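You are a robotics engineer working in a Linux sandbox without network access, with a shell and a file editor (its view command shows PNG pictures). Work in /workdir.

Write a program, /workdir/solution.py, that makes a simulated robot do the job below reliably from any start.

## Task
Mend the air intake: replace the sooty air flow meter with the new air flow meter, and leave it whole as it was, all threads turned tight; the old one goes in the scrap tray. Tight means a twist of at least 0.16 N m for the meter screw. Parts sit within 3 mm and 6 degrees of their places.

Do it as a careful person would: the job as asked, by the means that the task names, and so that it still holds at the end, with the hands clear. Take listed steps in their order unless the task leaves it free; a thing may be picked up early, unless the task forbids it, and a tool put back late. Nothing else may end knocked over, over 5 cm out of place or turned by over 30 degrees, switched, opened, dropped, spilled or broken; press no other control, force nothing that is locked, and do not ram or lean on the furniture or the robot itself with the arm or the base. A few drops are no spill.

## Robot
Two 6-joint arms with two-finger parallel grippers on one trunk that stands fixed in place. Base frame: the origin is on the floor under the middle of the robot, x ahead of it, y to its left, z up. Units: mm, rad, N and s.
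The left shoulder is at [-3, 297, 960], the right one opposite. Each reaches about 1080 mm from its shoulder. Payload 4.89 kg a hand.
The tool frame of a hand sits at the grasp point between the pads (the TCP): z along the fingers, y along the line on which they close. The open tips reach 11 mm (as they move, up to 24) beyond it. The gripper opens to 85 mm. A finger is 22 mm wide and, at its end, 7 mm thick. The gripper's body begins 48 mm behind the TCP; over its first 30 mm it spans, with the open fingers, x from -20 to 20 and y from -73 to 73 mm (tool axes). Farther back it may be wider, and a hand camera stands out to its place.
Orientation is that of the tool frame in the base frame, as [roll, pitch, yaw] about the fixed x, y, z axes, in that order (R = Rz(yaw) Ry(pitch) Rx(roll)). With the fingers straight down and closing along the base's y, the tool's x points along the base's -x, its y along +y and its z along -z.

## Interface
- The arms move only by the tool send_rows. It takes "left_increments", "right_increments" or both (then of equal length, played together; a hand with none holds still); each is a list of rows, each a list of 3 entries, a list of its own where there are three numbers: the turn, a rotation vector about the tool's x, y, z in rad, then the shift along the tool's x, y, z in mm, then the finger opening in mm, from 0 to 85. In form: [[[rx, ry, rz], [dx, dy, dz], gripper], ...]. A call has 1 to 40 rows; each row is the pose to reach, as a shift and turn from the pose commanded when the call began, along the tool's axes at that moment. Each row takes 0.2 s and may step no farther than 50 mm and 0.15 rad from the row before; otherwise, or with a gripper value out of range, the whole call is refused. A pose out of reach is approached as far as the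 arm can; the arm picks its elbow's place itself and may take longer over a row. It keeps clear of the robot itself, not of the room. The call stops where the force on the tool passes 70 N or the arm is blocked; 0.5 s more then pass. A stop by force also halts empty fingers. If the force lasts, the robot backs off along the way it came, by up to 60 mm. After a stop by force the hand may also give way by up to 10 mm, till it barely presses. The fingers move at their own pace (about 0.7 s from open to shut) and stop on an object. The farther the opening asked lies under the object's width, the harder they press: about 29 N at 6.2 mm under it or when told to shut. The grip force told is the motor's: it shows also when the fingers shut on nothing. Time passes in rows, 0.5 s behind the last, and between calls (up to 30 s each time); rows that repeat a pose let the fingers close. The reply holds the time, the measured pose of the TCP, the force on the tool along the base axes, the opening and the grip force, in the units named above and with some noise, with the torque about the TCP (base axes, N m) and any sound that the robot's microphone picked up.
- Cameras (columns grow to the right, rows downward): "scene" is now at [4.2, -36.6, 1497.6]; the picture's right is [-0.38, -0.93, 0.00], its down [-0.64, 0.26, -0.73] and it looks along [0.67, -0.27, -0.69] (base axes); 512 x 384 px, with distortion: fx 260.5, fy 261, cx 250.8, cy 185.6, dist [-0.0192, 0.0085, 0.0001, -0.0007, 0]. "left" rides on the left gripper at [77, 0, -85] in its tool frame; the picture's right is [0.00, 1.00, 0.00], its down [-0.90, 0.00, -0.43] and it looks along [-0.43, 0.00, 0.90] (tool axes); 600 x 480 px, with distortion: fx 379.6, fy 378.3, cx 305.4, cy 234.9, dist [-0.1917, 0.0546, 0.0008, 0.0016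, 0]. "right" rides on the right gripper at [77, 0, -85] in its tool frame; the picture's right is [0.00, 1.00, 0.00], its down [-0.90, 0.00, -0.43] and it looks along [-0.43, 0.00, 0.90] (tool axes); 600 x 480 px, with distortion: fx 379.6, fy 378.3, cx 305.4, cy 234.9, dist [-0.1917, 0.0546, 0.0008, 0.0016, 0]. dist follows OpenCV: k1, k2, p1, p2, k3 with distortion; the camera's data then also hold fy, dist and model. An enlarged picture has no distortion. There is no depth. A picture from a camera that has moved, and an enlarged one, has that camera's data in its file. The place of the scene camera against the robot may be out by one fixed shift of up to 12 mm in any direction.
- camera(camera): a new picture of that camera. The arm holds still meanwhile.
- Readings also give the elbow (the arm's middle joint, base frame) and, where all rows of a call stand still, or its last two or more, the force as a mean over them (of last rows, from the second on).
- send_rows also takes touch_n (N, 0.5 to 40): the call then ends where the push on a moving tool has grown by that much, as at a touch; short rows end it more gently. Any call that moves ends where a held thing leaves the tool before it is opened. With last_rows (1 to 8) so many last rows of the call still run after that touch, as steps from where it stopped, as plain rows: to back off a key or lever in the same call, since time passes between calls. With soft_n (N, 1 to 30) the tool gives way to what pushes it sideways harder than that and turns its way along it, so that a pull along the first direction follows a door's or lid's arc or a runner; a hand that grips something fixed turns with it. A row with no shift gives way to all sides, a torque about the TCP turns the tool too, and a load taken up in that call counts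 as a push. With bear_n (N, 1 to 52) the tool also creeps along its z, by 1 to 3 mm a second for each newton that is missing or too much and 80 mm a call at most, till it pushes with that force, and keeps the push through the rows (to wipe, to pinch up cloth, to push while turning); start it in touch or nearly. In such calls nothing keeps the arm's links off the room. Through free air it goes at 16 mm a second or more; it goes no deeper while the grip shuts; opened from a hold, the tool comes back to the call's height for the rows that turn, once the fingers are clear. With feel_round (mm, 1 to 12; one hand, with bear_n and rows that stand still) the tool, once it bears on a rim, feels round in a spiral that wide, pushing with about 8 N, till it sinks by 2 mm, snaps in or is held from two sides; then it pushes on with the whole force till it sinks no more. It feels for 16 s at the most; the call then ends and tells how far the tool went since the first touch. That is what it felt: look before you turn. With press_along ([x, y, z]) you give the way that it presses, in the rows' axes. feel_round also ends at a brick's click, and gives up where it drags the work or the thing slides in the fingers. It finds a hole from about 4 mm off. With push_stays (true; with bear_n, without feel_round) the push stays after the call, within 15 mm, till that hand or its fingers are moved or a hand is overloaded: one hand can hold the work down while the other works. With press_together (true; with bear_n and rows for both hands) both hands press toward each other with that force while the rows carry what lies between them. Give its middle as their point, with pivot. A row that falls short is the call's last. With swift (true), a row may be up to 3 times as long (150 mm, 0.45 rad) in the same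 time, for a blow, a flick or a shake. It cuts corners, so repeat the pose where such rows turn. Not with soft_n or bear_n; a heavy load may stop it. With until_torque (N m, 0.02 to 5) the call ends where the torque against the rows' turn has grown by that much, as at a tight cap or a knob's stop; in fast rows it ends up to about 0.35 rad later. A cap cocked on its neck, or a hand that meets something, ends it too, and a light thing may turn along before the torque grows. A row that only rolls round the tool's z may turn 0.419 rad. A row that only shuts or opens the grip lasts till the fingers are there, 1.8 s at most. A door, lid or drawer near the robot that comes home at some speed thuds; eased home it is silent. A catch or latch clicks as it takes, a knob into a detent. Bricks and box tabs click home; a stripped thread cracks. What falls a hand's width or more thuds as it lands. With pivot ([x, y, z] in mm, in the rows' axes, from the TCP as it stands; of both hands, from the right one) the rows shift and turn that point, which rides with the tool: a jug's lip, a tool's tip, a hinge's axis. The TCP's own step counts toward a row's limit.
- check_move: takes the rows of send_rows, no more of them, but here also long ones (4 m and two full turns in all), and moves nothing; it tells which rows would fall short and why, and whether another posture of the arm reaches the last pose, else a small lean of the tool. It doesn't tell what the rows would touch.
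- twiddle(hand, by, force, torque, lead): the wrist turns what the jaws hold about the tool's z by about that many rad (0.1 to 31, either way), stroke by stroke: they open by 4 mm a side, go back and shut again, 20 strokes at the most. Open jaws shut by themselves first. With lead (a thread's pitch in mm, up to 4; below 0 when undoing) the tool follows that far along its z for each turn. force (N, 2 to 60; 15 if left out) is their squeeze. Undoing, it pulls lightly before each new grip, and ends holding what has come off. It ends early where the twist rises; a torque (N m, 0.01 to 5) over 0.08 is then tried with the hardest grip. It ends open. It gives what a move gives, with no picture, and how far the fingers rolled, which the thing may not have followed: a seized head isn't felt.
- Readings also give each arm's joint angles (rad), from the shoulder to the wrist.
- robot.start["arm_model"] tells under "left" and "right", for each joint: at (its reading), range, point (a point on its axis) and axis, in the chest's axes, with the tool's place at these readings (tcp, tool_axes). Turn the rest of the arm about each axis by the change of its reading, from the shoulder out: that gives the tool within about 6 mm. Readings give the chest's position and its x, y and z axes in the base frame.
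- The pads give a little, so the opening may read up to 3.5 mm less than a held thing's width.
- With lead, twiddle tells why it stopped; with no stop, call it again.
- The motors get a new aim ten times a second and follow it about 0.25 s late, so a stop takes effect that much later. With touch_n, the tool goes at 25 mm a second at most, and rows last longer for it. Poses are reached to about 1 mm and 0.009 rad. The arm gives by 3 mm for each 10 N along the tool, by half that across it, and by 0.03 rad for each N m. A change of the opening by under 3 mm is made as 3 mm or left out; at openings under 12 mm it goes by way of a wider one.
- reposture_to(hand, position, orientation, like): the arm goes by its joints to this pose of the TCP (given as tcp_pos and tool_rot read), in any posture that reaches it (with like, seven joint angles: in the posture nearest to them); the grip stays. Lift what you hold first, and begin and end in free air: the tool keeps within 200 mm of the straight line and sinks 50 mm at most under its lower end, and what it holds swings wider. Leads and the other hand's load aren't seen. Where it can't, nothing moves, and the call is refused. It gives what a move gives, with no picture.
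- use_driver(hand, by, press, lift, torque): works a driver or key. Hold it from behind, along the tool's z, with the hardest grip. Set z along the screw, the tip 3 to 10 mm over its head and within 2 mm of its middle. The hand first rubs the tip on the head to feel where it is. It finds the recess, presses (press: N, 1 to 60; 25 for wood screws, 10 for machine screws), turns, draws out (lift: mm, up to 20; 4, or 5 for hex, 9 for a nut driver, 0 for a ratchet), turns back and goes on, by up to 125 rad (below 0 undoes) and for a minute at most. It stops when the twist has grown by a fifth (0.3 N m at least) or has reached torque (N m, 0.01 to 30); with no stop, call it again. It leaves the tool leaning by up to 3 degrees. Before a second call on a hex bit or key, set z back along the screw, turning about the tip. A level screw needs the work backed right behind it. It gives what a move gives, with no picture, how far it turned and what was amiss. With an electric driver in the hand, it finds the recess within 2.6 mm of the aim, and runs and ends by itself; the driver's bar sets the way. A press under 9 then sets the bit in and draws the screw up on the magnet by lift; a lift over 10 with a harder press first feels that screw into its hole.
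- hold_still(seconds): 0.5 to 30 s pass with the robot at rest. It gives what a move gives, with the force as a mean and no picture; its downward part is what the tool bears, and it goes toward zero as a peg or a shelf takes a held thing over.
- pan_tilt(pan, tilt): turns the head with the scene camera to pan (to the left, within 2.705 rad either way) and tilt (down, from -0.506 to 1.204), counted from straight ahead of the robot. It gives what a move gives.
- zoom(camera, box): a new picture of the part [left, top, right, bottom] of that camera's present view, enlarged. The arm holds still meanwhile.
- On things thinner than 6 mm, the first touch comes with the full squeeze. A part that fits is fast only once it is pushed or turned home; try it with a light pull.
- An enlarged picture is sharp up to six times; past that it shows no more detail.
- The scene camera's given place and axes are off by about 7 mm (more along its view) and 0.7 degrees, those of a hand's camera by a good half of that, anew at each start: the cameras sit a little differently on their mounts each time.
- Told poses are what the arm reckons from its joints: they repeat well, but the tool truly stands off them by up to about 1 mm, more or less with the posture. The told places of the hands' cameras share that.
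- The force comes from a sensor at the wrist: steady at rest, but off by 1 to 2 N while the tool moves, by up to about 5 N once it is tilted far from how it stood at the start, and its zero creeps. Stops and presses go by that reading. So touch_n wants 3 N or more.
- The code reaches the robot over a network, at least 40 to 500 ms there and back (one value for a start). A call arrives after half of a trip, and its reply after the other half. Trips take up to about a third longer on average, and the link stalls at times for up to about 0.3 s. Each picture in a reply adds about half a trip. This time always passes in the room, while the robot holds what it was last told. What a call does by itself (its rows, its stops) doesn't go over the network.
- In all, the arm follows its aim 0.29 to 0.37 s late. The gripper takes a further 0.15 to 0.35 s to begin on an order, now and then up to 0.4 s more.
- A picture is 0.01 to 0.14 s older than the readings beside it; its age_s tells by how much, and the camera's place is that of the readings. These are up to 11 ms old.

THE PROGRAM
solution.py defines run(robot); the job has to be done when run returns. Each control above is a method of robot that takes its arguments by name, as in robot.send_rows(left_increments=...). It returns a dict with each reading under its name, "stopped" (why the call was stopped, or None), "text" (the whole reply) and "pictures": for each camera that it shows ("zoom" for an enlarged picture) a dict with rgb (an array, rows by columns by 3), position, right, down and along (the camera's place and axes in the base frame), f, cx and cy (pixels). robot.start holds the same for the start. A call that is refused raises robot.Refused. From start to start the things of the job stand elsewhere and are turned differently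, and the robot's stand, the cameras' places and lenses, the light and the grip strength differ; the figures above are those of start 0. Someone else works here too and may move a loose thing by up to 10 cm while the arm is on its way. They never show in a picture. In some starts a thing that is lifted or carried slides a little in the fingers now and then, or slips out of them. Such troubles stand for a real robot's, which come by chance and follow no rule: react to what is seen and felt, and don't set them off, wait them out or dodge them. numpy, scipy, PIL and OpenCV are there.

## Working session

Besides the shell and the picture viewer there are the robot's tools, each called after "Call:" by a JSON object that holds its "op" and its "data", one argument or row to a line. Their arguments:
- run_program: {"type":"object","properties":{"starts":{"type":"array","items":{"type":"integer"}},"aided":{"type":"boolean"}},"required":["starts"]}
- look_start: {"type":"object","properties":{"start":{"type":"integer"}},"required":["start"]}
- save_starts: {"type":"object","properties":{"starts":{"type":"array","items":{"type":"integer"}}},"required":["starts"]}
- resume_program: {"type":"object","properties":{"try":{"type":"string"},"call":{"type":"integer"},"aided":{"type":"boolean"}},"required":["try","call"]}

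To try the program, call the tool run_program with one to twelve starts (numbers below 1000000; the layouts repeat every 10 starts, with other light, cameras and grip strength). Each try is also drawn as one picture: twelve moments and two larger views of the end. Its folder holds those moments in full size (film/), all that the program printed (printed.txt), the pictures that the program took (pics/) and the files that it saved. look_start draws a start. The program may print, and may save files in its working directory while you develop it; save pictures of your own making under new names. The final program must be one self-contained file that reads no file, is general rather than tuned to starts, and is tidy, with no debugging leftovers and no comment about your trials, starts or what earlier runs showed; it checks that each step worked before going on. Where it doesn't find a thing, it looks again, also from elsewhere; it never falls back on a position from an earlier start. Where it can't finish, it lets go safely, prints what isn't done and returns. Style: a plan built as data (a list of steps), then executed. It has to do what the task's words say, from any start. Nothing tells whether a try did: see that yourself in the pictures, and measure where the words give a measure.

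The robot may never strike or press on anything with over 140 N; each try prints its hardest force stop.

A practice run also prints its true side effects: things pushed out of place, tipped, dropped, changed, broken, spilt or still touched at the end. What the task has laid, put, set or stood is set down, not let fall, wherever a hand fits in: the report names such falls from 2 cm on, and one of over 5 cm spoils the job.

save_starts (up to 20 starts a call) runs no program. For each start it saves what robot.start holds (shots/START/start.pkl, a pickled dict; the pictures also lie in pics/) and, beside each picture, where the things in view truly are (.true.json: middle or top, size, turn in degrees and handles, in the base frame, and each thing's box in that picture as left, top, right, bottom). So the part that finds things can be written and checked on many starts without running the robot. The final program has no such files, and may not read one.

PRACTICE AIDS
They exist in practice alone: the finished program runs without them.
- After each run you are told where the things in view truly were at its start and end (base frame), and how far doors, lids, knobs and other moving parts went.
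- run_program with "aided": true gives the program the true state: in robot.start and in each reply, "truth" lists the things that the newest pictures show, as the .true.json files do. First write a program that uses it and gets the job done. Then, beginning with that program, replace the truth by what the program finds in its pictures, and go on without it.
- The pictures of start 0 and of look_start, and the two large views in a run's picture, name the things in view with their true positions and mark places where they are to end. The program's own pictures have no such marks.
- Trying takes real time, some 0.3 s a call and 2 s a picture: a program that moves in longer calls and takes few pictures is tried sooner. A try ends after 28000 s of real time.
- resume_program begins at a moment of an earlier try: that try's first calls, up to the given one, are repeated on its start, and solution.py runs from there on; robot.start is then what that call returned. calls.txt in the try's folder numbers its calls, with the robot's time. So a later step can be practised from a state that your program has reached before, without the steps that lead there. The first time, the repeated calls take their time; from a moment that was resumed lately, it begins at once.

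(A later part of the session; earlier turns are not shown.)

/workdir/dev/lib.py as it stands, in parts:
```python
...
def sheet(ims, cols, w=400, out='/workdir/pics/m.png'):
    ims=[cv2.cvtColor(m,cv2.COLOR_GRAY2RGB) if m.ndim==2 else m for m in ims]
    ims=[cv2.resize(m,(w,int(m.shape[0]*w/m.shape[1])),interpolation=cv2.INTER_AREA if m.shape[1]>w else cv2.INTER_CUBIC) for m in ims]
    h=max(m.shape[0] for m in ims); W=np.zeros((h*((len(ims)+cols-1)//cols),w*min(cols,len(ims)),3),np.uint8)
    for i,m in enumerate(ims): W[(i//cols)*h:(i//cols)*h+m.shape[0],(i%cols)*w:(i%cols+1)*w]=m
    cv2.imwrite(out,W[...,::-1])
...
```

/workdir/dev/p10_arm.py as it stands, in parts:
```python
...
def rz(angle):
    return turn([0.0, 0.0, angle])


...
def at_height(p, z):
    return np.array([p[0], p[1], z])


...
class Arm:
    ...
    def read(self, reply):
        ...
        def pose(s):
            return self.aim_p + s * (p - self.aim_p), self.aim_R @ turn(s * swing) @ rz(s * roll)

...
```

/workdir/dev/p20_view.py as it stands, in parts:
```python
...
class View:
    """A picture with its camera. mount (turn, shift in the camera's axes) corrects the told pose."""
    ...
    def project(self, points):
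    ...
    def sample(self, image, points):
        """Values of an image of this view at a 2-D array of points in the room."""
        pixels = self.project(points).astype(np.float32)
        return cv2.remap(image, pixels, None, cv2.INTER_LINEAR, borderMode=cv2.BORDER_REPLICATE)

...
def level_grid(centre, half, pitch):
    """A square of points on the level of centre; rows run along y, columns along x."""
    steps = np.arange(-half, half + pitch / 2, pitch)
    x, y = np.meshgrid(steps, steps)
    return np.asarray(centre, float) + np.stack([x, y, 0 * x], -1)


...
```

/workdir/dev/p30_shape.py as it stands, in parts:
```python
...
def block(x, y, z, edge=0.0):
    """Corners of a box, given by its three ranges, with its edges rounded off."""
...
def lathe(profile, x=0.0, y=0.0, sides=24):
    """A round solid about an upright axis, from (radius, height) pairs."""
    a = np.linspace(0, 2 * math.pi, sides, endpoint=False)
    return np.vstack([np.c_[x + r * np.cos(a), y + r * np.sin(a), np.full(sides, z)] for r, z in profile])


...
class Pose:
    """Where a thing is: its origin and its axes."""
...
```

```bash
cd /workdir/dev; cat > t5.py <<'E'
exec(open('lib.py').read())
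D={s:pickle.load(open(f'../runs/014_start{s}/data.pkl','rb')) for s in range(20,30)}
for s,d in D.items(): print(s,{k:len(v) for k,v in d.items()}, d['scene'][1]['rgb'].shape)
sheet([np.array(d['scene'][1]['rgb']) for d in D.values()][:6],3,640)
print(json.dumps(D[20]['T'],indent=0)[:3000].replace('\n',' '))
E
python3 t5.py; cat t3.py
```

```text
20 {'T': 8, 'scene': 2, 'stand_top_wide': 1, 'stand_top': 1, 'holes': 6, 'new': 4, 'intake_wide': 1, 'intake': 1, 'screws': 2, 'driver': 3, 'tray': 1} (384, 512, 3)
21 {'T': 8, 'scene': 2, 'stand_top_wide': 1, 'stand_top': 1, 'holes': 6, 'new': 4, 'intake_wide': 1, 'intake': 1, 'screws': 2, 'driver': 3, 'tray': 1} (384, 512, 3)
22 {'T': 8, 'scene': 2, 'stand_top_wide': 1, 'stand_top': 1, 'holes': 5, 'new': 3, 'intake_wide': 1, 'intake': 1, 'screws': 2, 'driver': 3, 'tray': 1} (384, 512, 3)
23 {'T': 8, 'scene': 2, 'stand_top_wide': 1, 'stand_top': 1, 'holes': 6, 'new': 4, 'intake_wide': 1, 'intake': 1, 'screws': 2, 'driver': 3, 'tray': 1} (384, 512, 3)
24 {'T': 8, 'scene': 2, 'stand_top_wide': 1, 'stand_top': 1, 'holes': 6, 'new': 4, 'intake_wide': 1, 'intake': 1, 'screws': 2, 'driver': 3, 'tray': 1} (384, 512, 3)
25 {'T': 8, 'scene': 2, 'stand_top_wide': 1, 'stand_top': 1, 'holes': 6, 'new': 4, 'intake_wide': 1, 'intake': 1, 'screws': 2, 'driver': 3, 'tray': 1} (384, 512, 3)
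26 {'T': 8, 'scene': 2, 'stand_top_wide': 1, 'stand_top': 1, 'holes': 6, 'new': 4, 'intake_wide': 1, 'intake': 1, 'screws': 2, 'driver': 3, 'tray': 1} (384, 512, 3)
27 {'T': 8, 'scene': 2, 'stand_top_wide': 1, 'stand_top': 1, 'holes': 6, 'new': 4, 'intake_wide': 1, 'intake': 1, 'screws': 2, 'driver': 3, 'tray': 1} (384, 512, 3)
28 {'T': 8, 'scene': 2, 'stand_top_wide': 1, 'stand_top': 1, 'holes': 6, 'new': 4, 'intake_wide': 1, 'intake': 1, 'screws': 2, 'driver': 3, 'tray': 1} (384, 512, 3)
29 {'T': 8, 'scene': 2, 'stand_top_wide': 1, 'stand_top': 1, 'holes': 6, 'new': 4, 'intake_wide': 1, 'intake': 1, 'screws': 2, 'driver': 3, 'tray': 1} (384, 512, 3)
{ "new air flow meter": { "name": "new air flow meter", "centre": [ 630.0, -182.0, 777.0 ], "size": [ 62.0, 45.0, 62.0 ], "yaw": 97.0, "tilt": 3, "foot_top_z": [ 744.0, 810.0 ] }, "meter screw": { "name": "meter screw", "centre": [ 822.0, -293.0, 837.0 ], "size": [ 9.0, 9.0, 15.0 ], "yaw": -45.0, "tilt": 0, "foot_top_z": [ 830.0, 845.0 ] }, "sooty air flow meter": { "name": "sooty air flow meter", "centre": [ 816.0, -265.0, 822.0 ], "size": [ 62.0, 45.0, 62.0 ], "yaw": -45.0, "tilt": 0, "foot_top_z": [ 791.0, 853.0 ] }, "scrap tray": { "name": "scrap tray", "centre": [ 926.0, -513.0, 752.0 ], "size": [ 140.0, 110.0, 25.0 ], "yaw": -47.0, "tilt": 0, "foot_top_z": [ 740.0, 765.0 ] }, "meter stand": { "name": "meter stand", "centre": [ 615.0, -119.0, 765.0 ], "size": [ 84.0, 140.0, 50.0 ], "yaw": -34.0, "tilt": 0, "foot_top_z": [ 740.0, 790.0 ] }, "leaflet": { "name": "leaflet", "centre": [ 929.0, -25.0, 873.0 ], "size": [ 420.0, 193.0, 265.0 ], "yaw": -29.0, "tilt": 0, "foot_top_z": [ 740.0, 1005.0 ] }, "green screwdriver": { "name": "green screwdriver", "centre": [ 1034.0, -398.0, 808.0 ], "size": [ 31.0, 27.0, 126.0 ], "yaw":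 -26.0, "tilt": 0, "foot_top_z": [ 745.0, 871.0 ] }, "tool stand": { "name": "tool stand", "centre": [ 1025.0, -416.0, 770.0 ], "size": [ 90.0, 100.0, 60.0 ], "yaw": -26.0, "tilt": 0, "foot_top_z": [ 740.0, 800.0 ] } }
from lib import *
m=np.load('mount5.npy')
Z=pickle.load(open('../runs/005_start5/z.pkl','rb')); W=[View(p,m) for p in Z[:6]]
names='hx y0 y1 top cx y2 c0 c1 e1x e1y e2x e2y er eh wh pr pl ch w1a w1b w2a w2b ww'.split()
x0=np.array([14,-13,13,18,11.7,27,3,15,-24.5,5,24.5,-11,6.5,6.5,5.5,8.8,44,1.5,-10.5,10,-13,4.5,5.2])
def model(x):
    g=dict(zip(names,x)); globals().update(g)
    return [block((-hx,hx),(y0,y1),(0,top),2),block((-cx,cx),(y1-3,y2),(c0,c1),1.2),
      lathe([(er,0),(er,eh)],e1x,e1y),lathe([(er,0),(er,eh)],e2x,e2y),
      slab([(-hx,w1a),(-hx,w1b),(e1x+4,e1y+ww-1),(e1x+4,e1y-ww)],(0,wh)),slab([(hx,w2a),(hx,w2b),(e2x-4,e2y+ww),(e2x-4,e2y-ww)],(0,wh)),
      lathe([(pr,0),(pr,-pl+ch),(pr-ch,-pl)])]
ims=[v.shades(1.0) for v in W]
best=None
def lying(yaw): return rz(yaw)@turn([np.radians(81),0,0])
for yaw in np.radians([-26,154]):
    R=lying(yaw); P=Pose(np.array([517,-116,757])-R@[0,5,-13],R)
    P,sh=fit_outline(W,ims,model(x0),P,[.3]*3+[10]*3,[6,6,4,4,3,2,1,1],.1); print(P.p,np.degrees(P.tilt),np.degrees(P.yaw),sh)
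    if best is None or sh>best[1]: best=(P,sh)
P=best[0]; x=x0.copy()
# shape fit: finite differences on signed distance of found edge pixels to the model outline
for it,reach in enumerate([2,1.5,1,1,.7]):
    obs=[]
    for v,im in zip(W,ims):
        pts,nr=outline(v,model(x),P,4); px=v.project(P(pts)); o,g=find_edges(im,px,nr,reach*v.scale(P.p),.1); obs.append((px+nr*o[:,None])[g])
    def res(y):
        PP=Pose(P.p+y[3:6],turn(y[:3]/30)@P.R); parts=model(y[6:]); out=[(y[6:]-x0)*.15]
        for v,e in zip(W,obs):
            D=[]
            for part in parts:
                h=cv2.convexHull(v.project(PP(part)).astype(np.float32),returnPoints=False)[:,0]; a=v.project(PP(part))[h]; b=np.roll(a,-1,0)-a; n=b[:,::-1]*[1,-1]/(np.linalg.norm(b,axis=1,keepdims=True)+1e-9)
                D.append(((e[:,None]-a)*n).sum(-1).max(1))
            out.append(np.min(D,0)/v.scale(P.p))
        return np.concatenate(out)
    f=least_squares(res,np.r_[np.zeros(6),x],loss='cauchy',f_scale=.25,diff_step=None,max_nfev=15); y=f.x; x=y[6:]; P=Pose(P.p+y[3:6],turn(y[:3]/30)@P.R)
print({n:round(float(v),2) for n,v in zip(names,x)},np.median(np.abs(f.fun)),P.p,np.degrees(P.tilt), min(P(p)[:,2].min() for p in model(x)))
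out=[]
for v in W:
    im=v.rgb.copy(); draw(im,v,P(outline(v,model(x),P,4)[0]),(255,0,0)); out.append(im)
sheet(out,3,520)
```

View /workdir/pics/m.png

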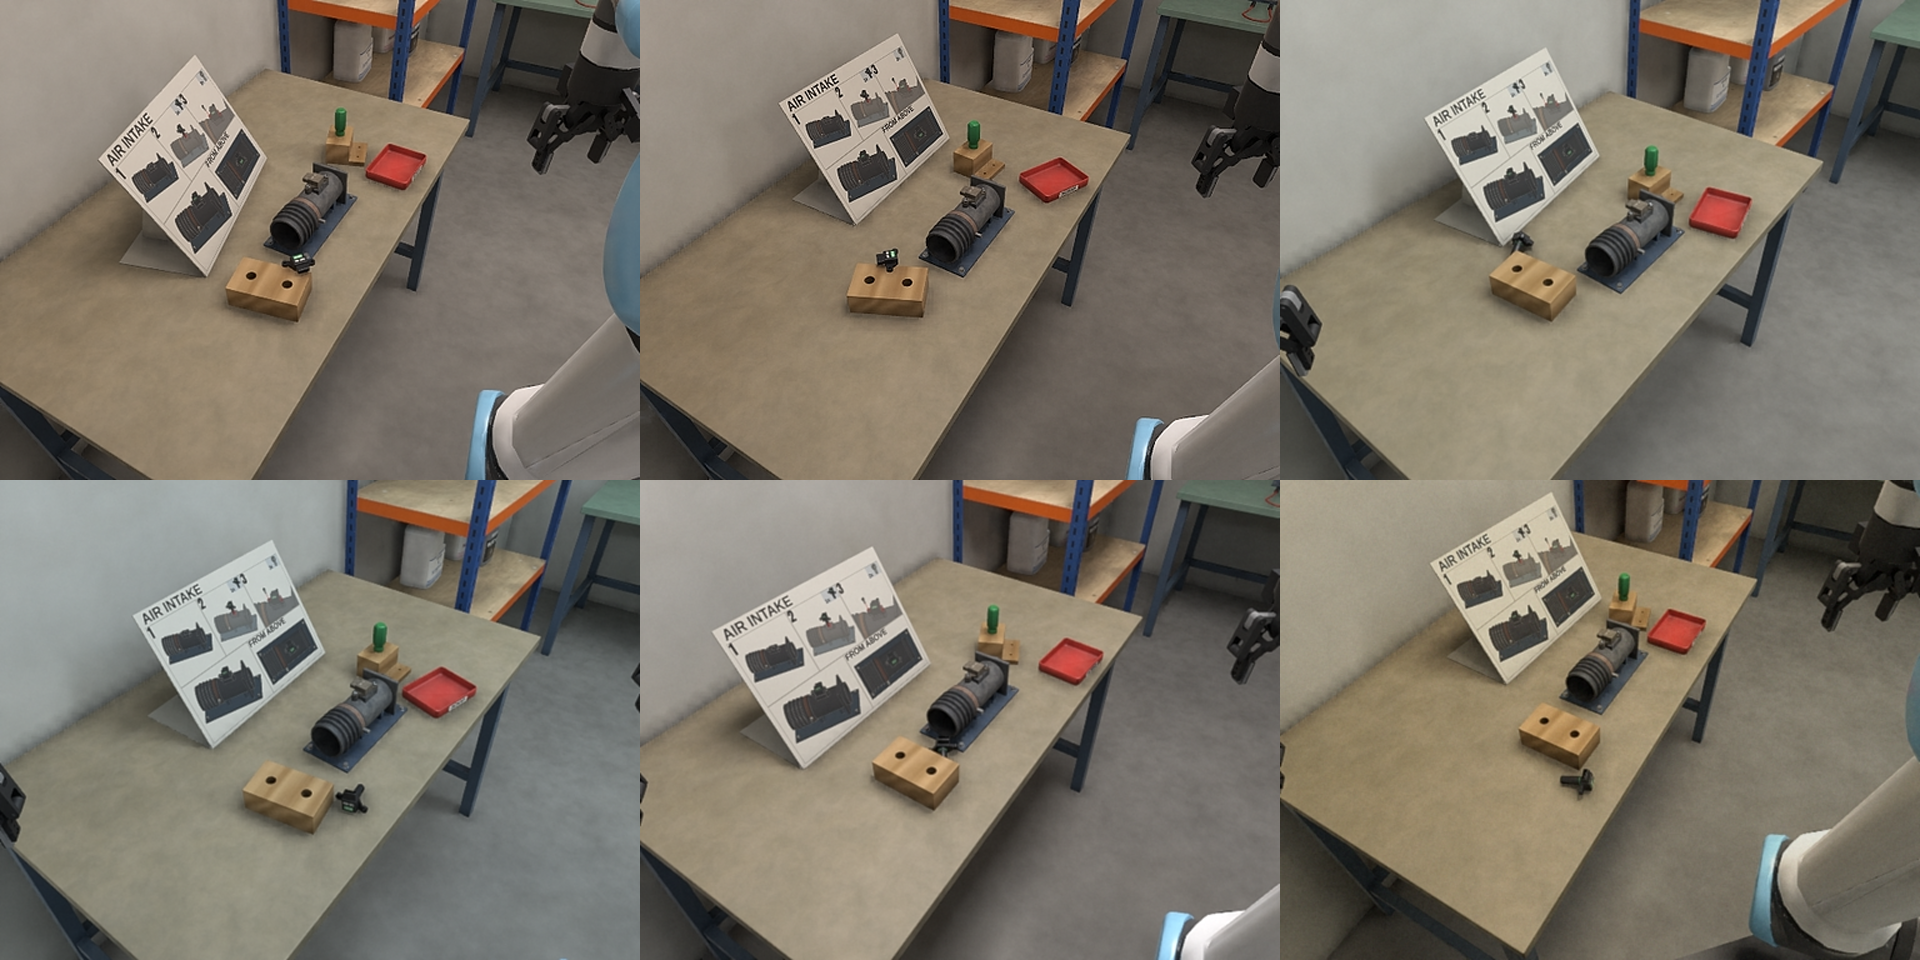

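```bash
cd /workdir/dev; cat > t5.py <<'E'
exec(open('lib.py').read())
D={s:pickle.load(open(f'../runs/014_start{s}/data.pkl','rb')) for s in range(20,30)}
ims=[]
for s,d in D.items():
    t=d['T']; print(s,[(k[:6],t[k].get('centre'),t[k].get('yaw'),t[k].get('tilt')) for k in ('new air flow meter','meter stand','scrap tray','leaflet')])
    ims+=[np.array(d['stand_top_wide'][0]['rgb']),np.array(d['new'][0]['rgb']),np.array(d['new'][-1]['rgb'])]
sheet(ims,6,320)
E
python3 t5.py
```

```text
20 [('new ai', [630.0, -182.0, 777.0], 97.0, 3), ('meter ', [615.0, -119.0, 765.0], -34.0, 0), ('scrap ', [926.0, -513.0, 752.0], -47.0, 0), ('leafle', [929.0, -25.0, 873.0], -29.0, 0)]
21 [('new ai', [713.0, -68.0, 776.0], -2.0, 4), ('meter ', [663.0, -60.0, 765.0], -20.0, 0), ('scrap ', [931.0, -511.0, 752.0], -71.0, 0), ('leafle', [1109.0, -95.0, 873.0], -44.0, 0)]
22 [('new ai', [893.0, 50.0, 755.0], -134.0, 66), ('meter ', [772.0, 24.0, 765.0], -38.0, 0), ('scrap ', [966.0, -405.0, 752.0], -33.0, 0), ('leafle', [1144.0, 37.0, 873.0], -37.0, 0)]
23 [('new ai', [646.0, -178.0, 757.0], -123.0, 81), ('meter ', [653.0, -57.0, 765.0], -34.0, 0), ('scrap ', [923.0, -430.0, 752.0], -59.0, 0), ('leafle', [1041.0, 14.0, 873.0], -42.0, 0)]
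24 [('new ai', [706.0, -135.0, 757.0], 83.0, 81), ('meter ', [661.0, -74.0, 765.0], -45.0, 0), ('scrap ', [953.0, -499.0, 752.0], -49.0, 0), ('leafle', [947.0, 54.0, 873.0], -46.0, 0)]
25 [('new ai', [517.0, -115.0, 757.0], -26.0, 81), ('meter ', [626.0, -110.0, 765.0], -45.0, 0), ('scrap ', [902.0, -478.0, 752.0], -45.0, 0), ('leafle', [1043.0, -117.0, 873.0], -47.0, 0)]
26 [('new ai', [571.0, -18.0, 757.0], -1.0, 81), ('meter ', [626.0, -110.0, 765.0], -45.0, 0), ('scrap ', [985.0, -486.0, 752.0], -10.0, 0), ('leafle', [911.0, 22.0, 873.0], -35.0, 0)]
27 [('new ai', [667.0, -105.0, 757.0], -103.0, 81), ('meter ', [726.0, -33.0, 765.0], -72.0, 0), ('scrap ', [973.0, -417.0, 752.0], -37.0, 0), ('leafle', [1093.0, 96.0, 873.0], -38.0, 0)]
28 [('new ai', [627.0, 10.0, 776.0], 152.0, 5), ('meter ', [655.0, -33.0, 765.0], -50.0, 0), ('scrap ', [1005.0, -469.0, 752.0], -43.0, 0), ('leafle', [1123.0, -62.0, 873.0], -43.0, 0)]
29 [('new ai', [609.0, -208.0, 757.0], -41.0, 81), ('meter ', [626.0, -110.0, 765.0], -45.0, 0), ('scrap ', [906.0, -483.0, 752.0], -63.0, 0), ('leafle', [1111.0, -94.0, 873.0], -40.0, 0)]
```

View /workdir/pics/m.png

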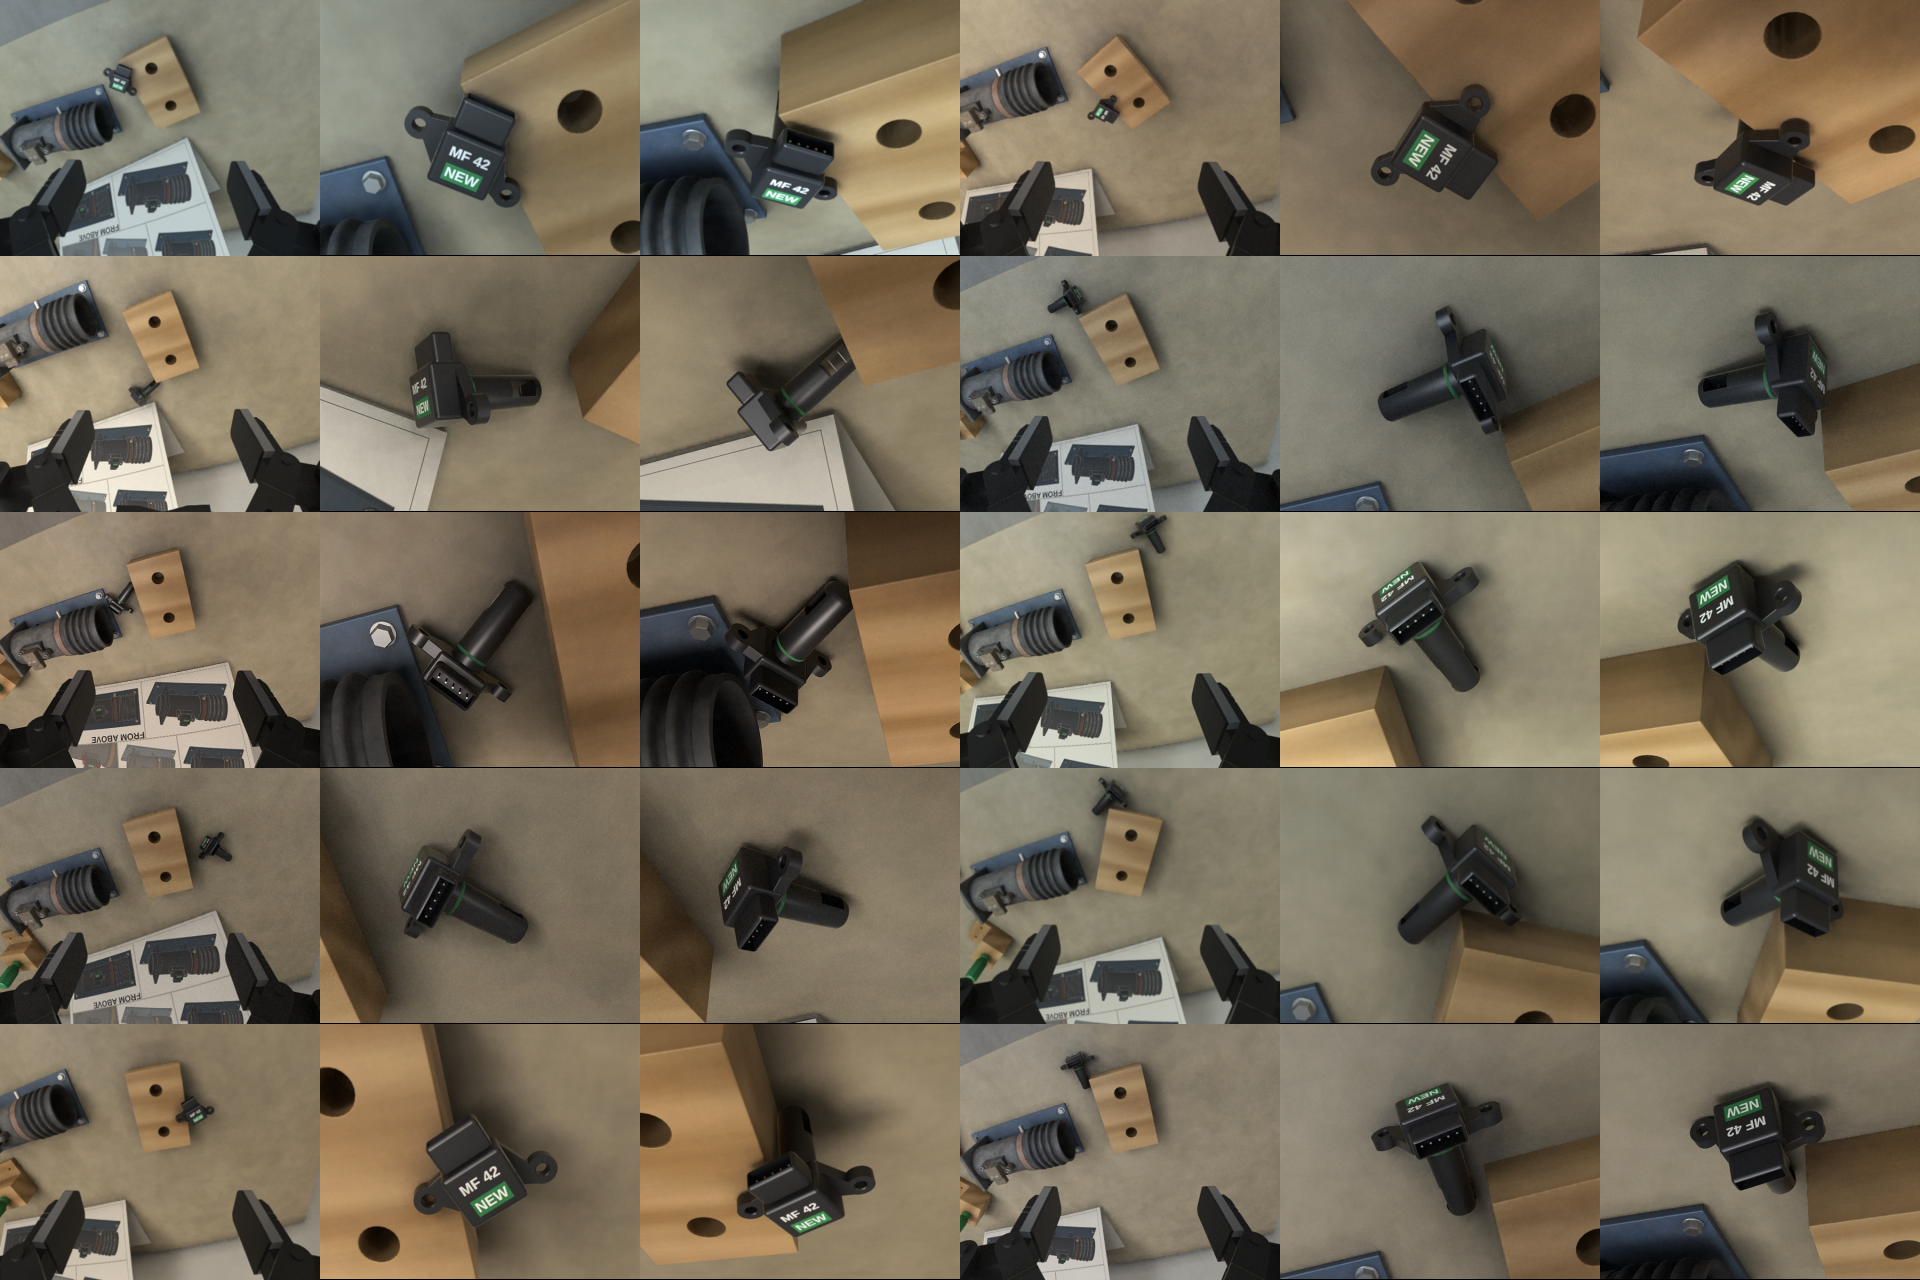

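```bash
cd /workdir/dev; cat > t5.py <<'E'
exec(open('lib.py').read())
D={s:pickle.load(open(f'../runs/014_start{s}/data.pkl','rb')) for s in range(20,30)}
ims=[]
for s in (20,22,23,26,27):
    d=D[s]
    ims+=[np.array(d[k][i]['rgb']) for k,i in (('intake',0),('screws',0),('screws',1),('driver',0),('driver',2))]
sheet(ims,5,380)
E
python3 t5.py
```

```text
(no output)
```

View /workdir/pics/m.png

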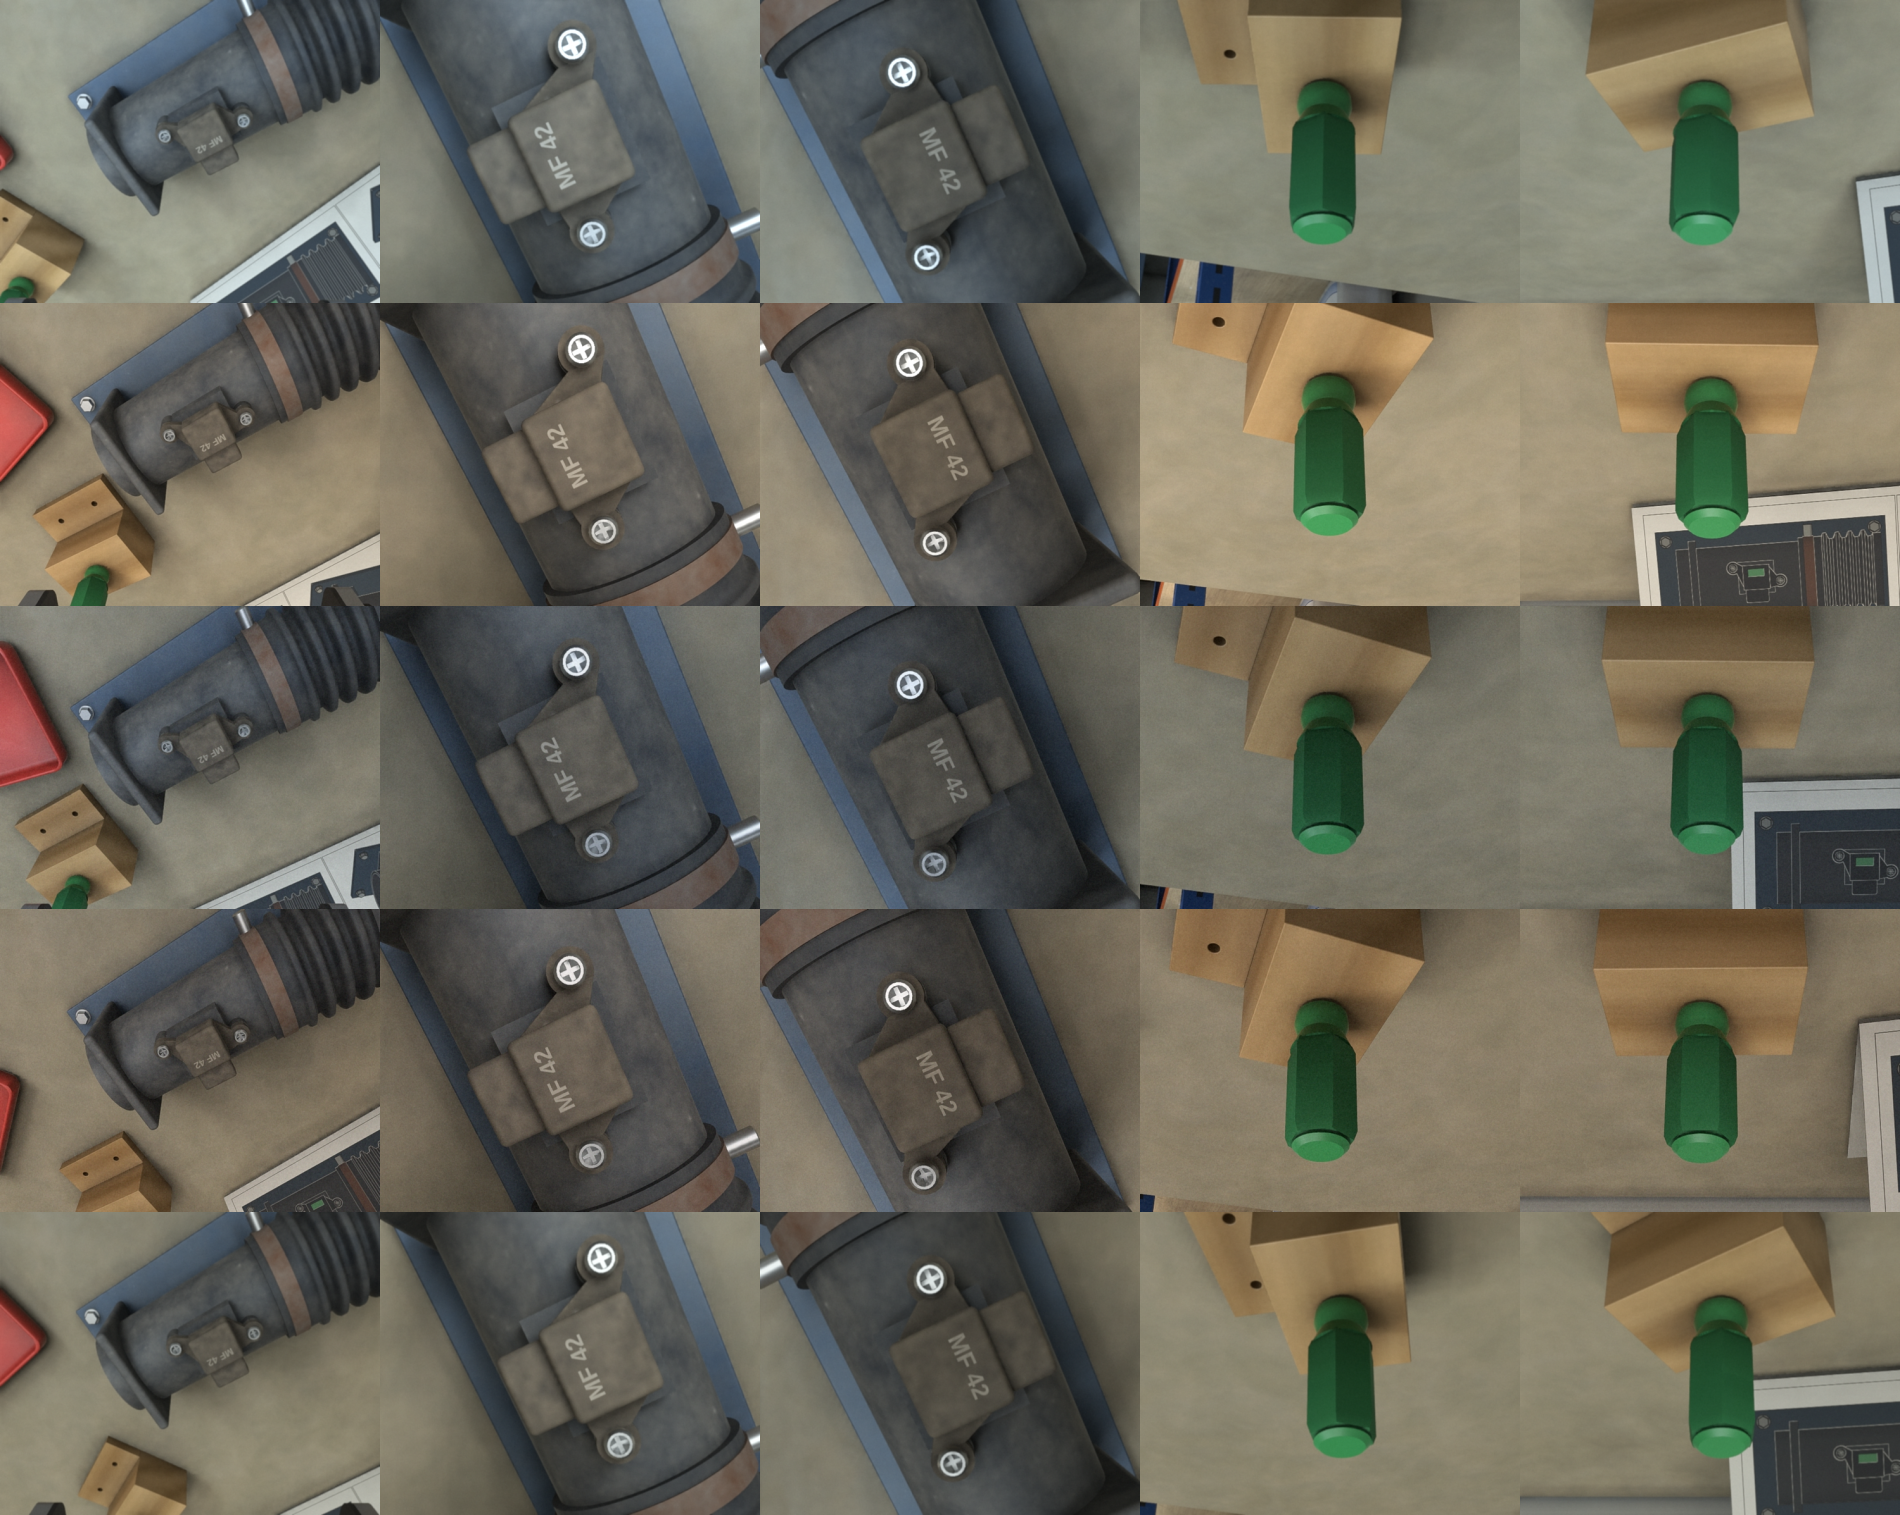

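```bash
cd /workdir/dev; cat > t6.py <<'E'
exec(open('lib.py').read())
D={s:pickle.load(open(f'../runs/014_start{s}/data.pkl','rb')) for s in range(20,30)}
ims=[]
for s in (20,23,26,27,28,29):
    v=View(D[s]['scene'][1],np.zeros(6))
    L=np.log(cv2.GaussianBlur(v.rgb.astype(np.float32),(0,0),.8)+8)
    w=L[...,0]-L[...,2]; g=L[...,1]-np.maximum(L[...,0],L[...,2]); 
    ims+=[v.rgb, np.clip(128+w*160,0,255).astype(np.uint8), np.clip((L.min(-1)-3)*100,0,255).astype(np.uint8)]
sheet(ims,6,330)
# intake layout in the meter's frame
d=D[22]; v=View(d['intake_wide'][0],np.zeros(6)); c=np.array(d['T']['sooty air flow meter']['centre'])+rz(np.radians(-45))@[0,-5,0]
out=[]
for z in (746,790,822):
    g=level_grid([0,0,0],200,.6); P=Pose([c[0],c[1],z],rz(np.radians(-45)))
    im=v.sample(v.rgb,P(g)).copy()
    for k in range(-200,201,50):
        i=int((k+200)/.6); cv2.line(im,(i,0),(i,666),(255,255,0) if k else (255,0,0),1); cv2.line(im,(0,i),(666,i),(255,255,0) if k else (255,0,0),1)
    out.append(im[::-1])
sheet(out,3,666,'/workdir/pics/m2.png')
E
python3 t6.py
```

```text
(no output)
```

View /workdir/pics/m.png

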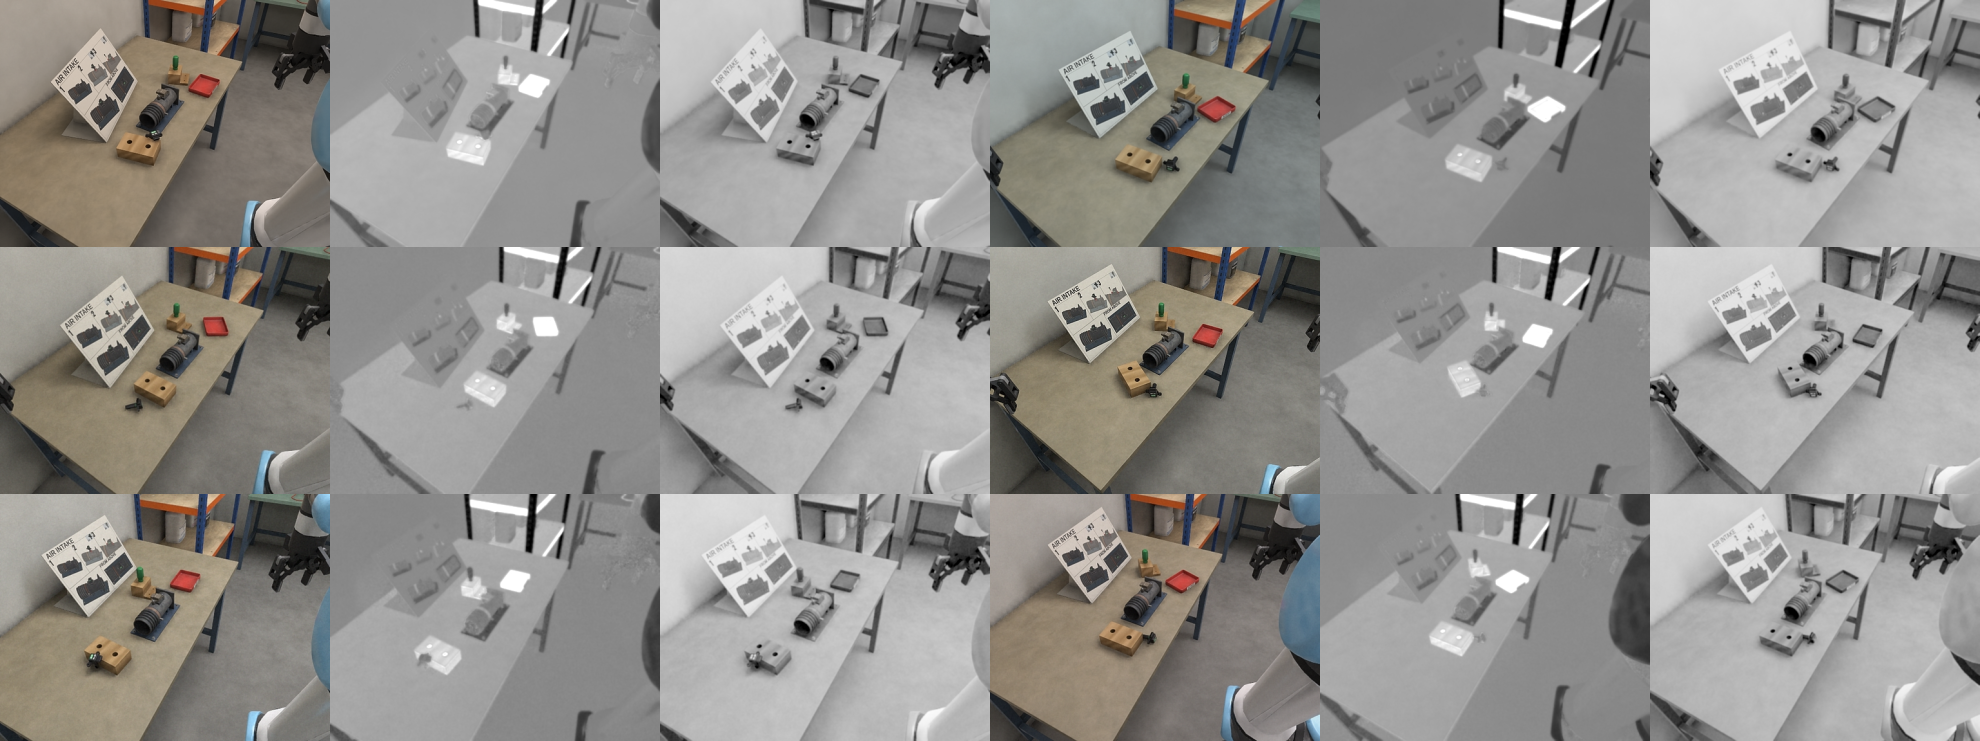

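View /workdir/pics/m2.png

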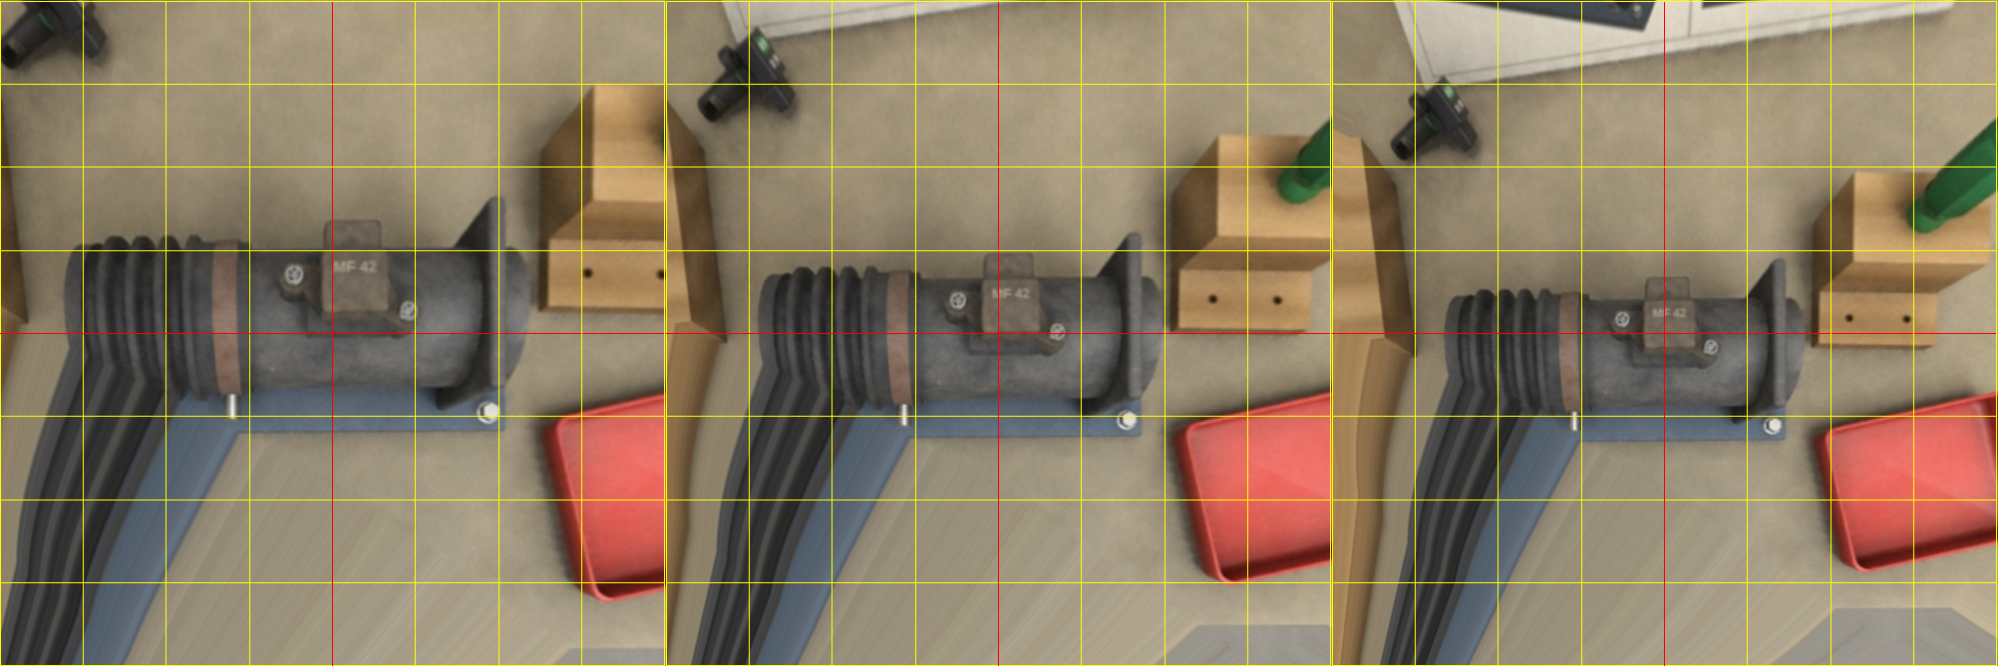

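```bash
cd /workdir/dev; cat >> lib.py <<'E'
def data(s): return pickle.load(open(f'/workdir/runs/014_start{s}/data.pkl','rb'))
def wire(im, view, parts, pose, col=(255,255,0)):
    for part in parts:
        h=cv2.convexHull(np.round(np.clip(view.project(pose(part)),-4000,4000)*8).astype(np.int32)); cv2.polylines(im,[h],True,col,1,cv2.LINE_AA,3)
E
cat > t6.py <<'E'
exec(open('lib.py').read())
def tube(r,x0,x1,z): return lathe([(r,x0),(r,x1)])[:,[2,0,1]]+[0,0,z]
INT=[block((-146,104),(-60,60),(-95,-89)),tube(35,-50,92,-42),tube(41,-138,-48,-42),block((68,76),(-44,44),(-89,2))]
ims=[]
for s,keys in ((24,(('stand_top_wide',0),('intake_wide',0),('intake',0),('scene',1))),(22,(('stand_top_wide',0),('driver',0),('driver',1),('tray',0)))):
  d=data(s); T=d['T']
  c=np.array(T['sooty air flow meter']['centre'])+rz(np.radians(-45))@[0,-5,13]
  def tp(n): return Pose(at_height(T[n]['centre'],740),rz(np.radians(T[n]['yaw'])))
  for k,i in keys:
    v=View(d[k][i],np.zeros(6)); im=v.rgb.copy(); wire(im,v,INT,Pose(c,rz(np.radians(-45))))
    wire(im,v,[block((-45,45),(-10,50),(0,60)),block((-45,45),(-50,-10),(0,20))],tp('tool stand'),(255,0,255))
    wire(im,v,[np.array([[-210,-96,0],[210,-96,0],[-210,40,265],[210,40,265]])],tp('leaflet'),(255,0,0))
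    wire(im,v,[block((-42,42),(-70,70),(0,50))],tp('meter stand'),(255,0,0))
    wire(im,v,[block((-70,70),(-55,55),(0,25))],tp('scrap tray'),(0,255,255))
    ims.append(im)
sheet(ims,4,500)
E
python3 t6.py
```

```text
(no output)
```

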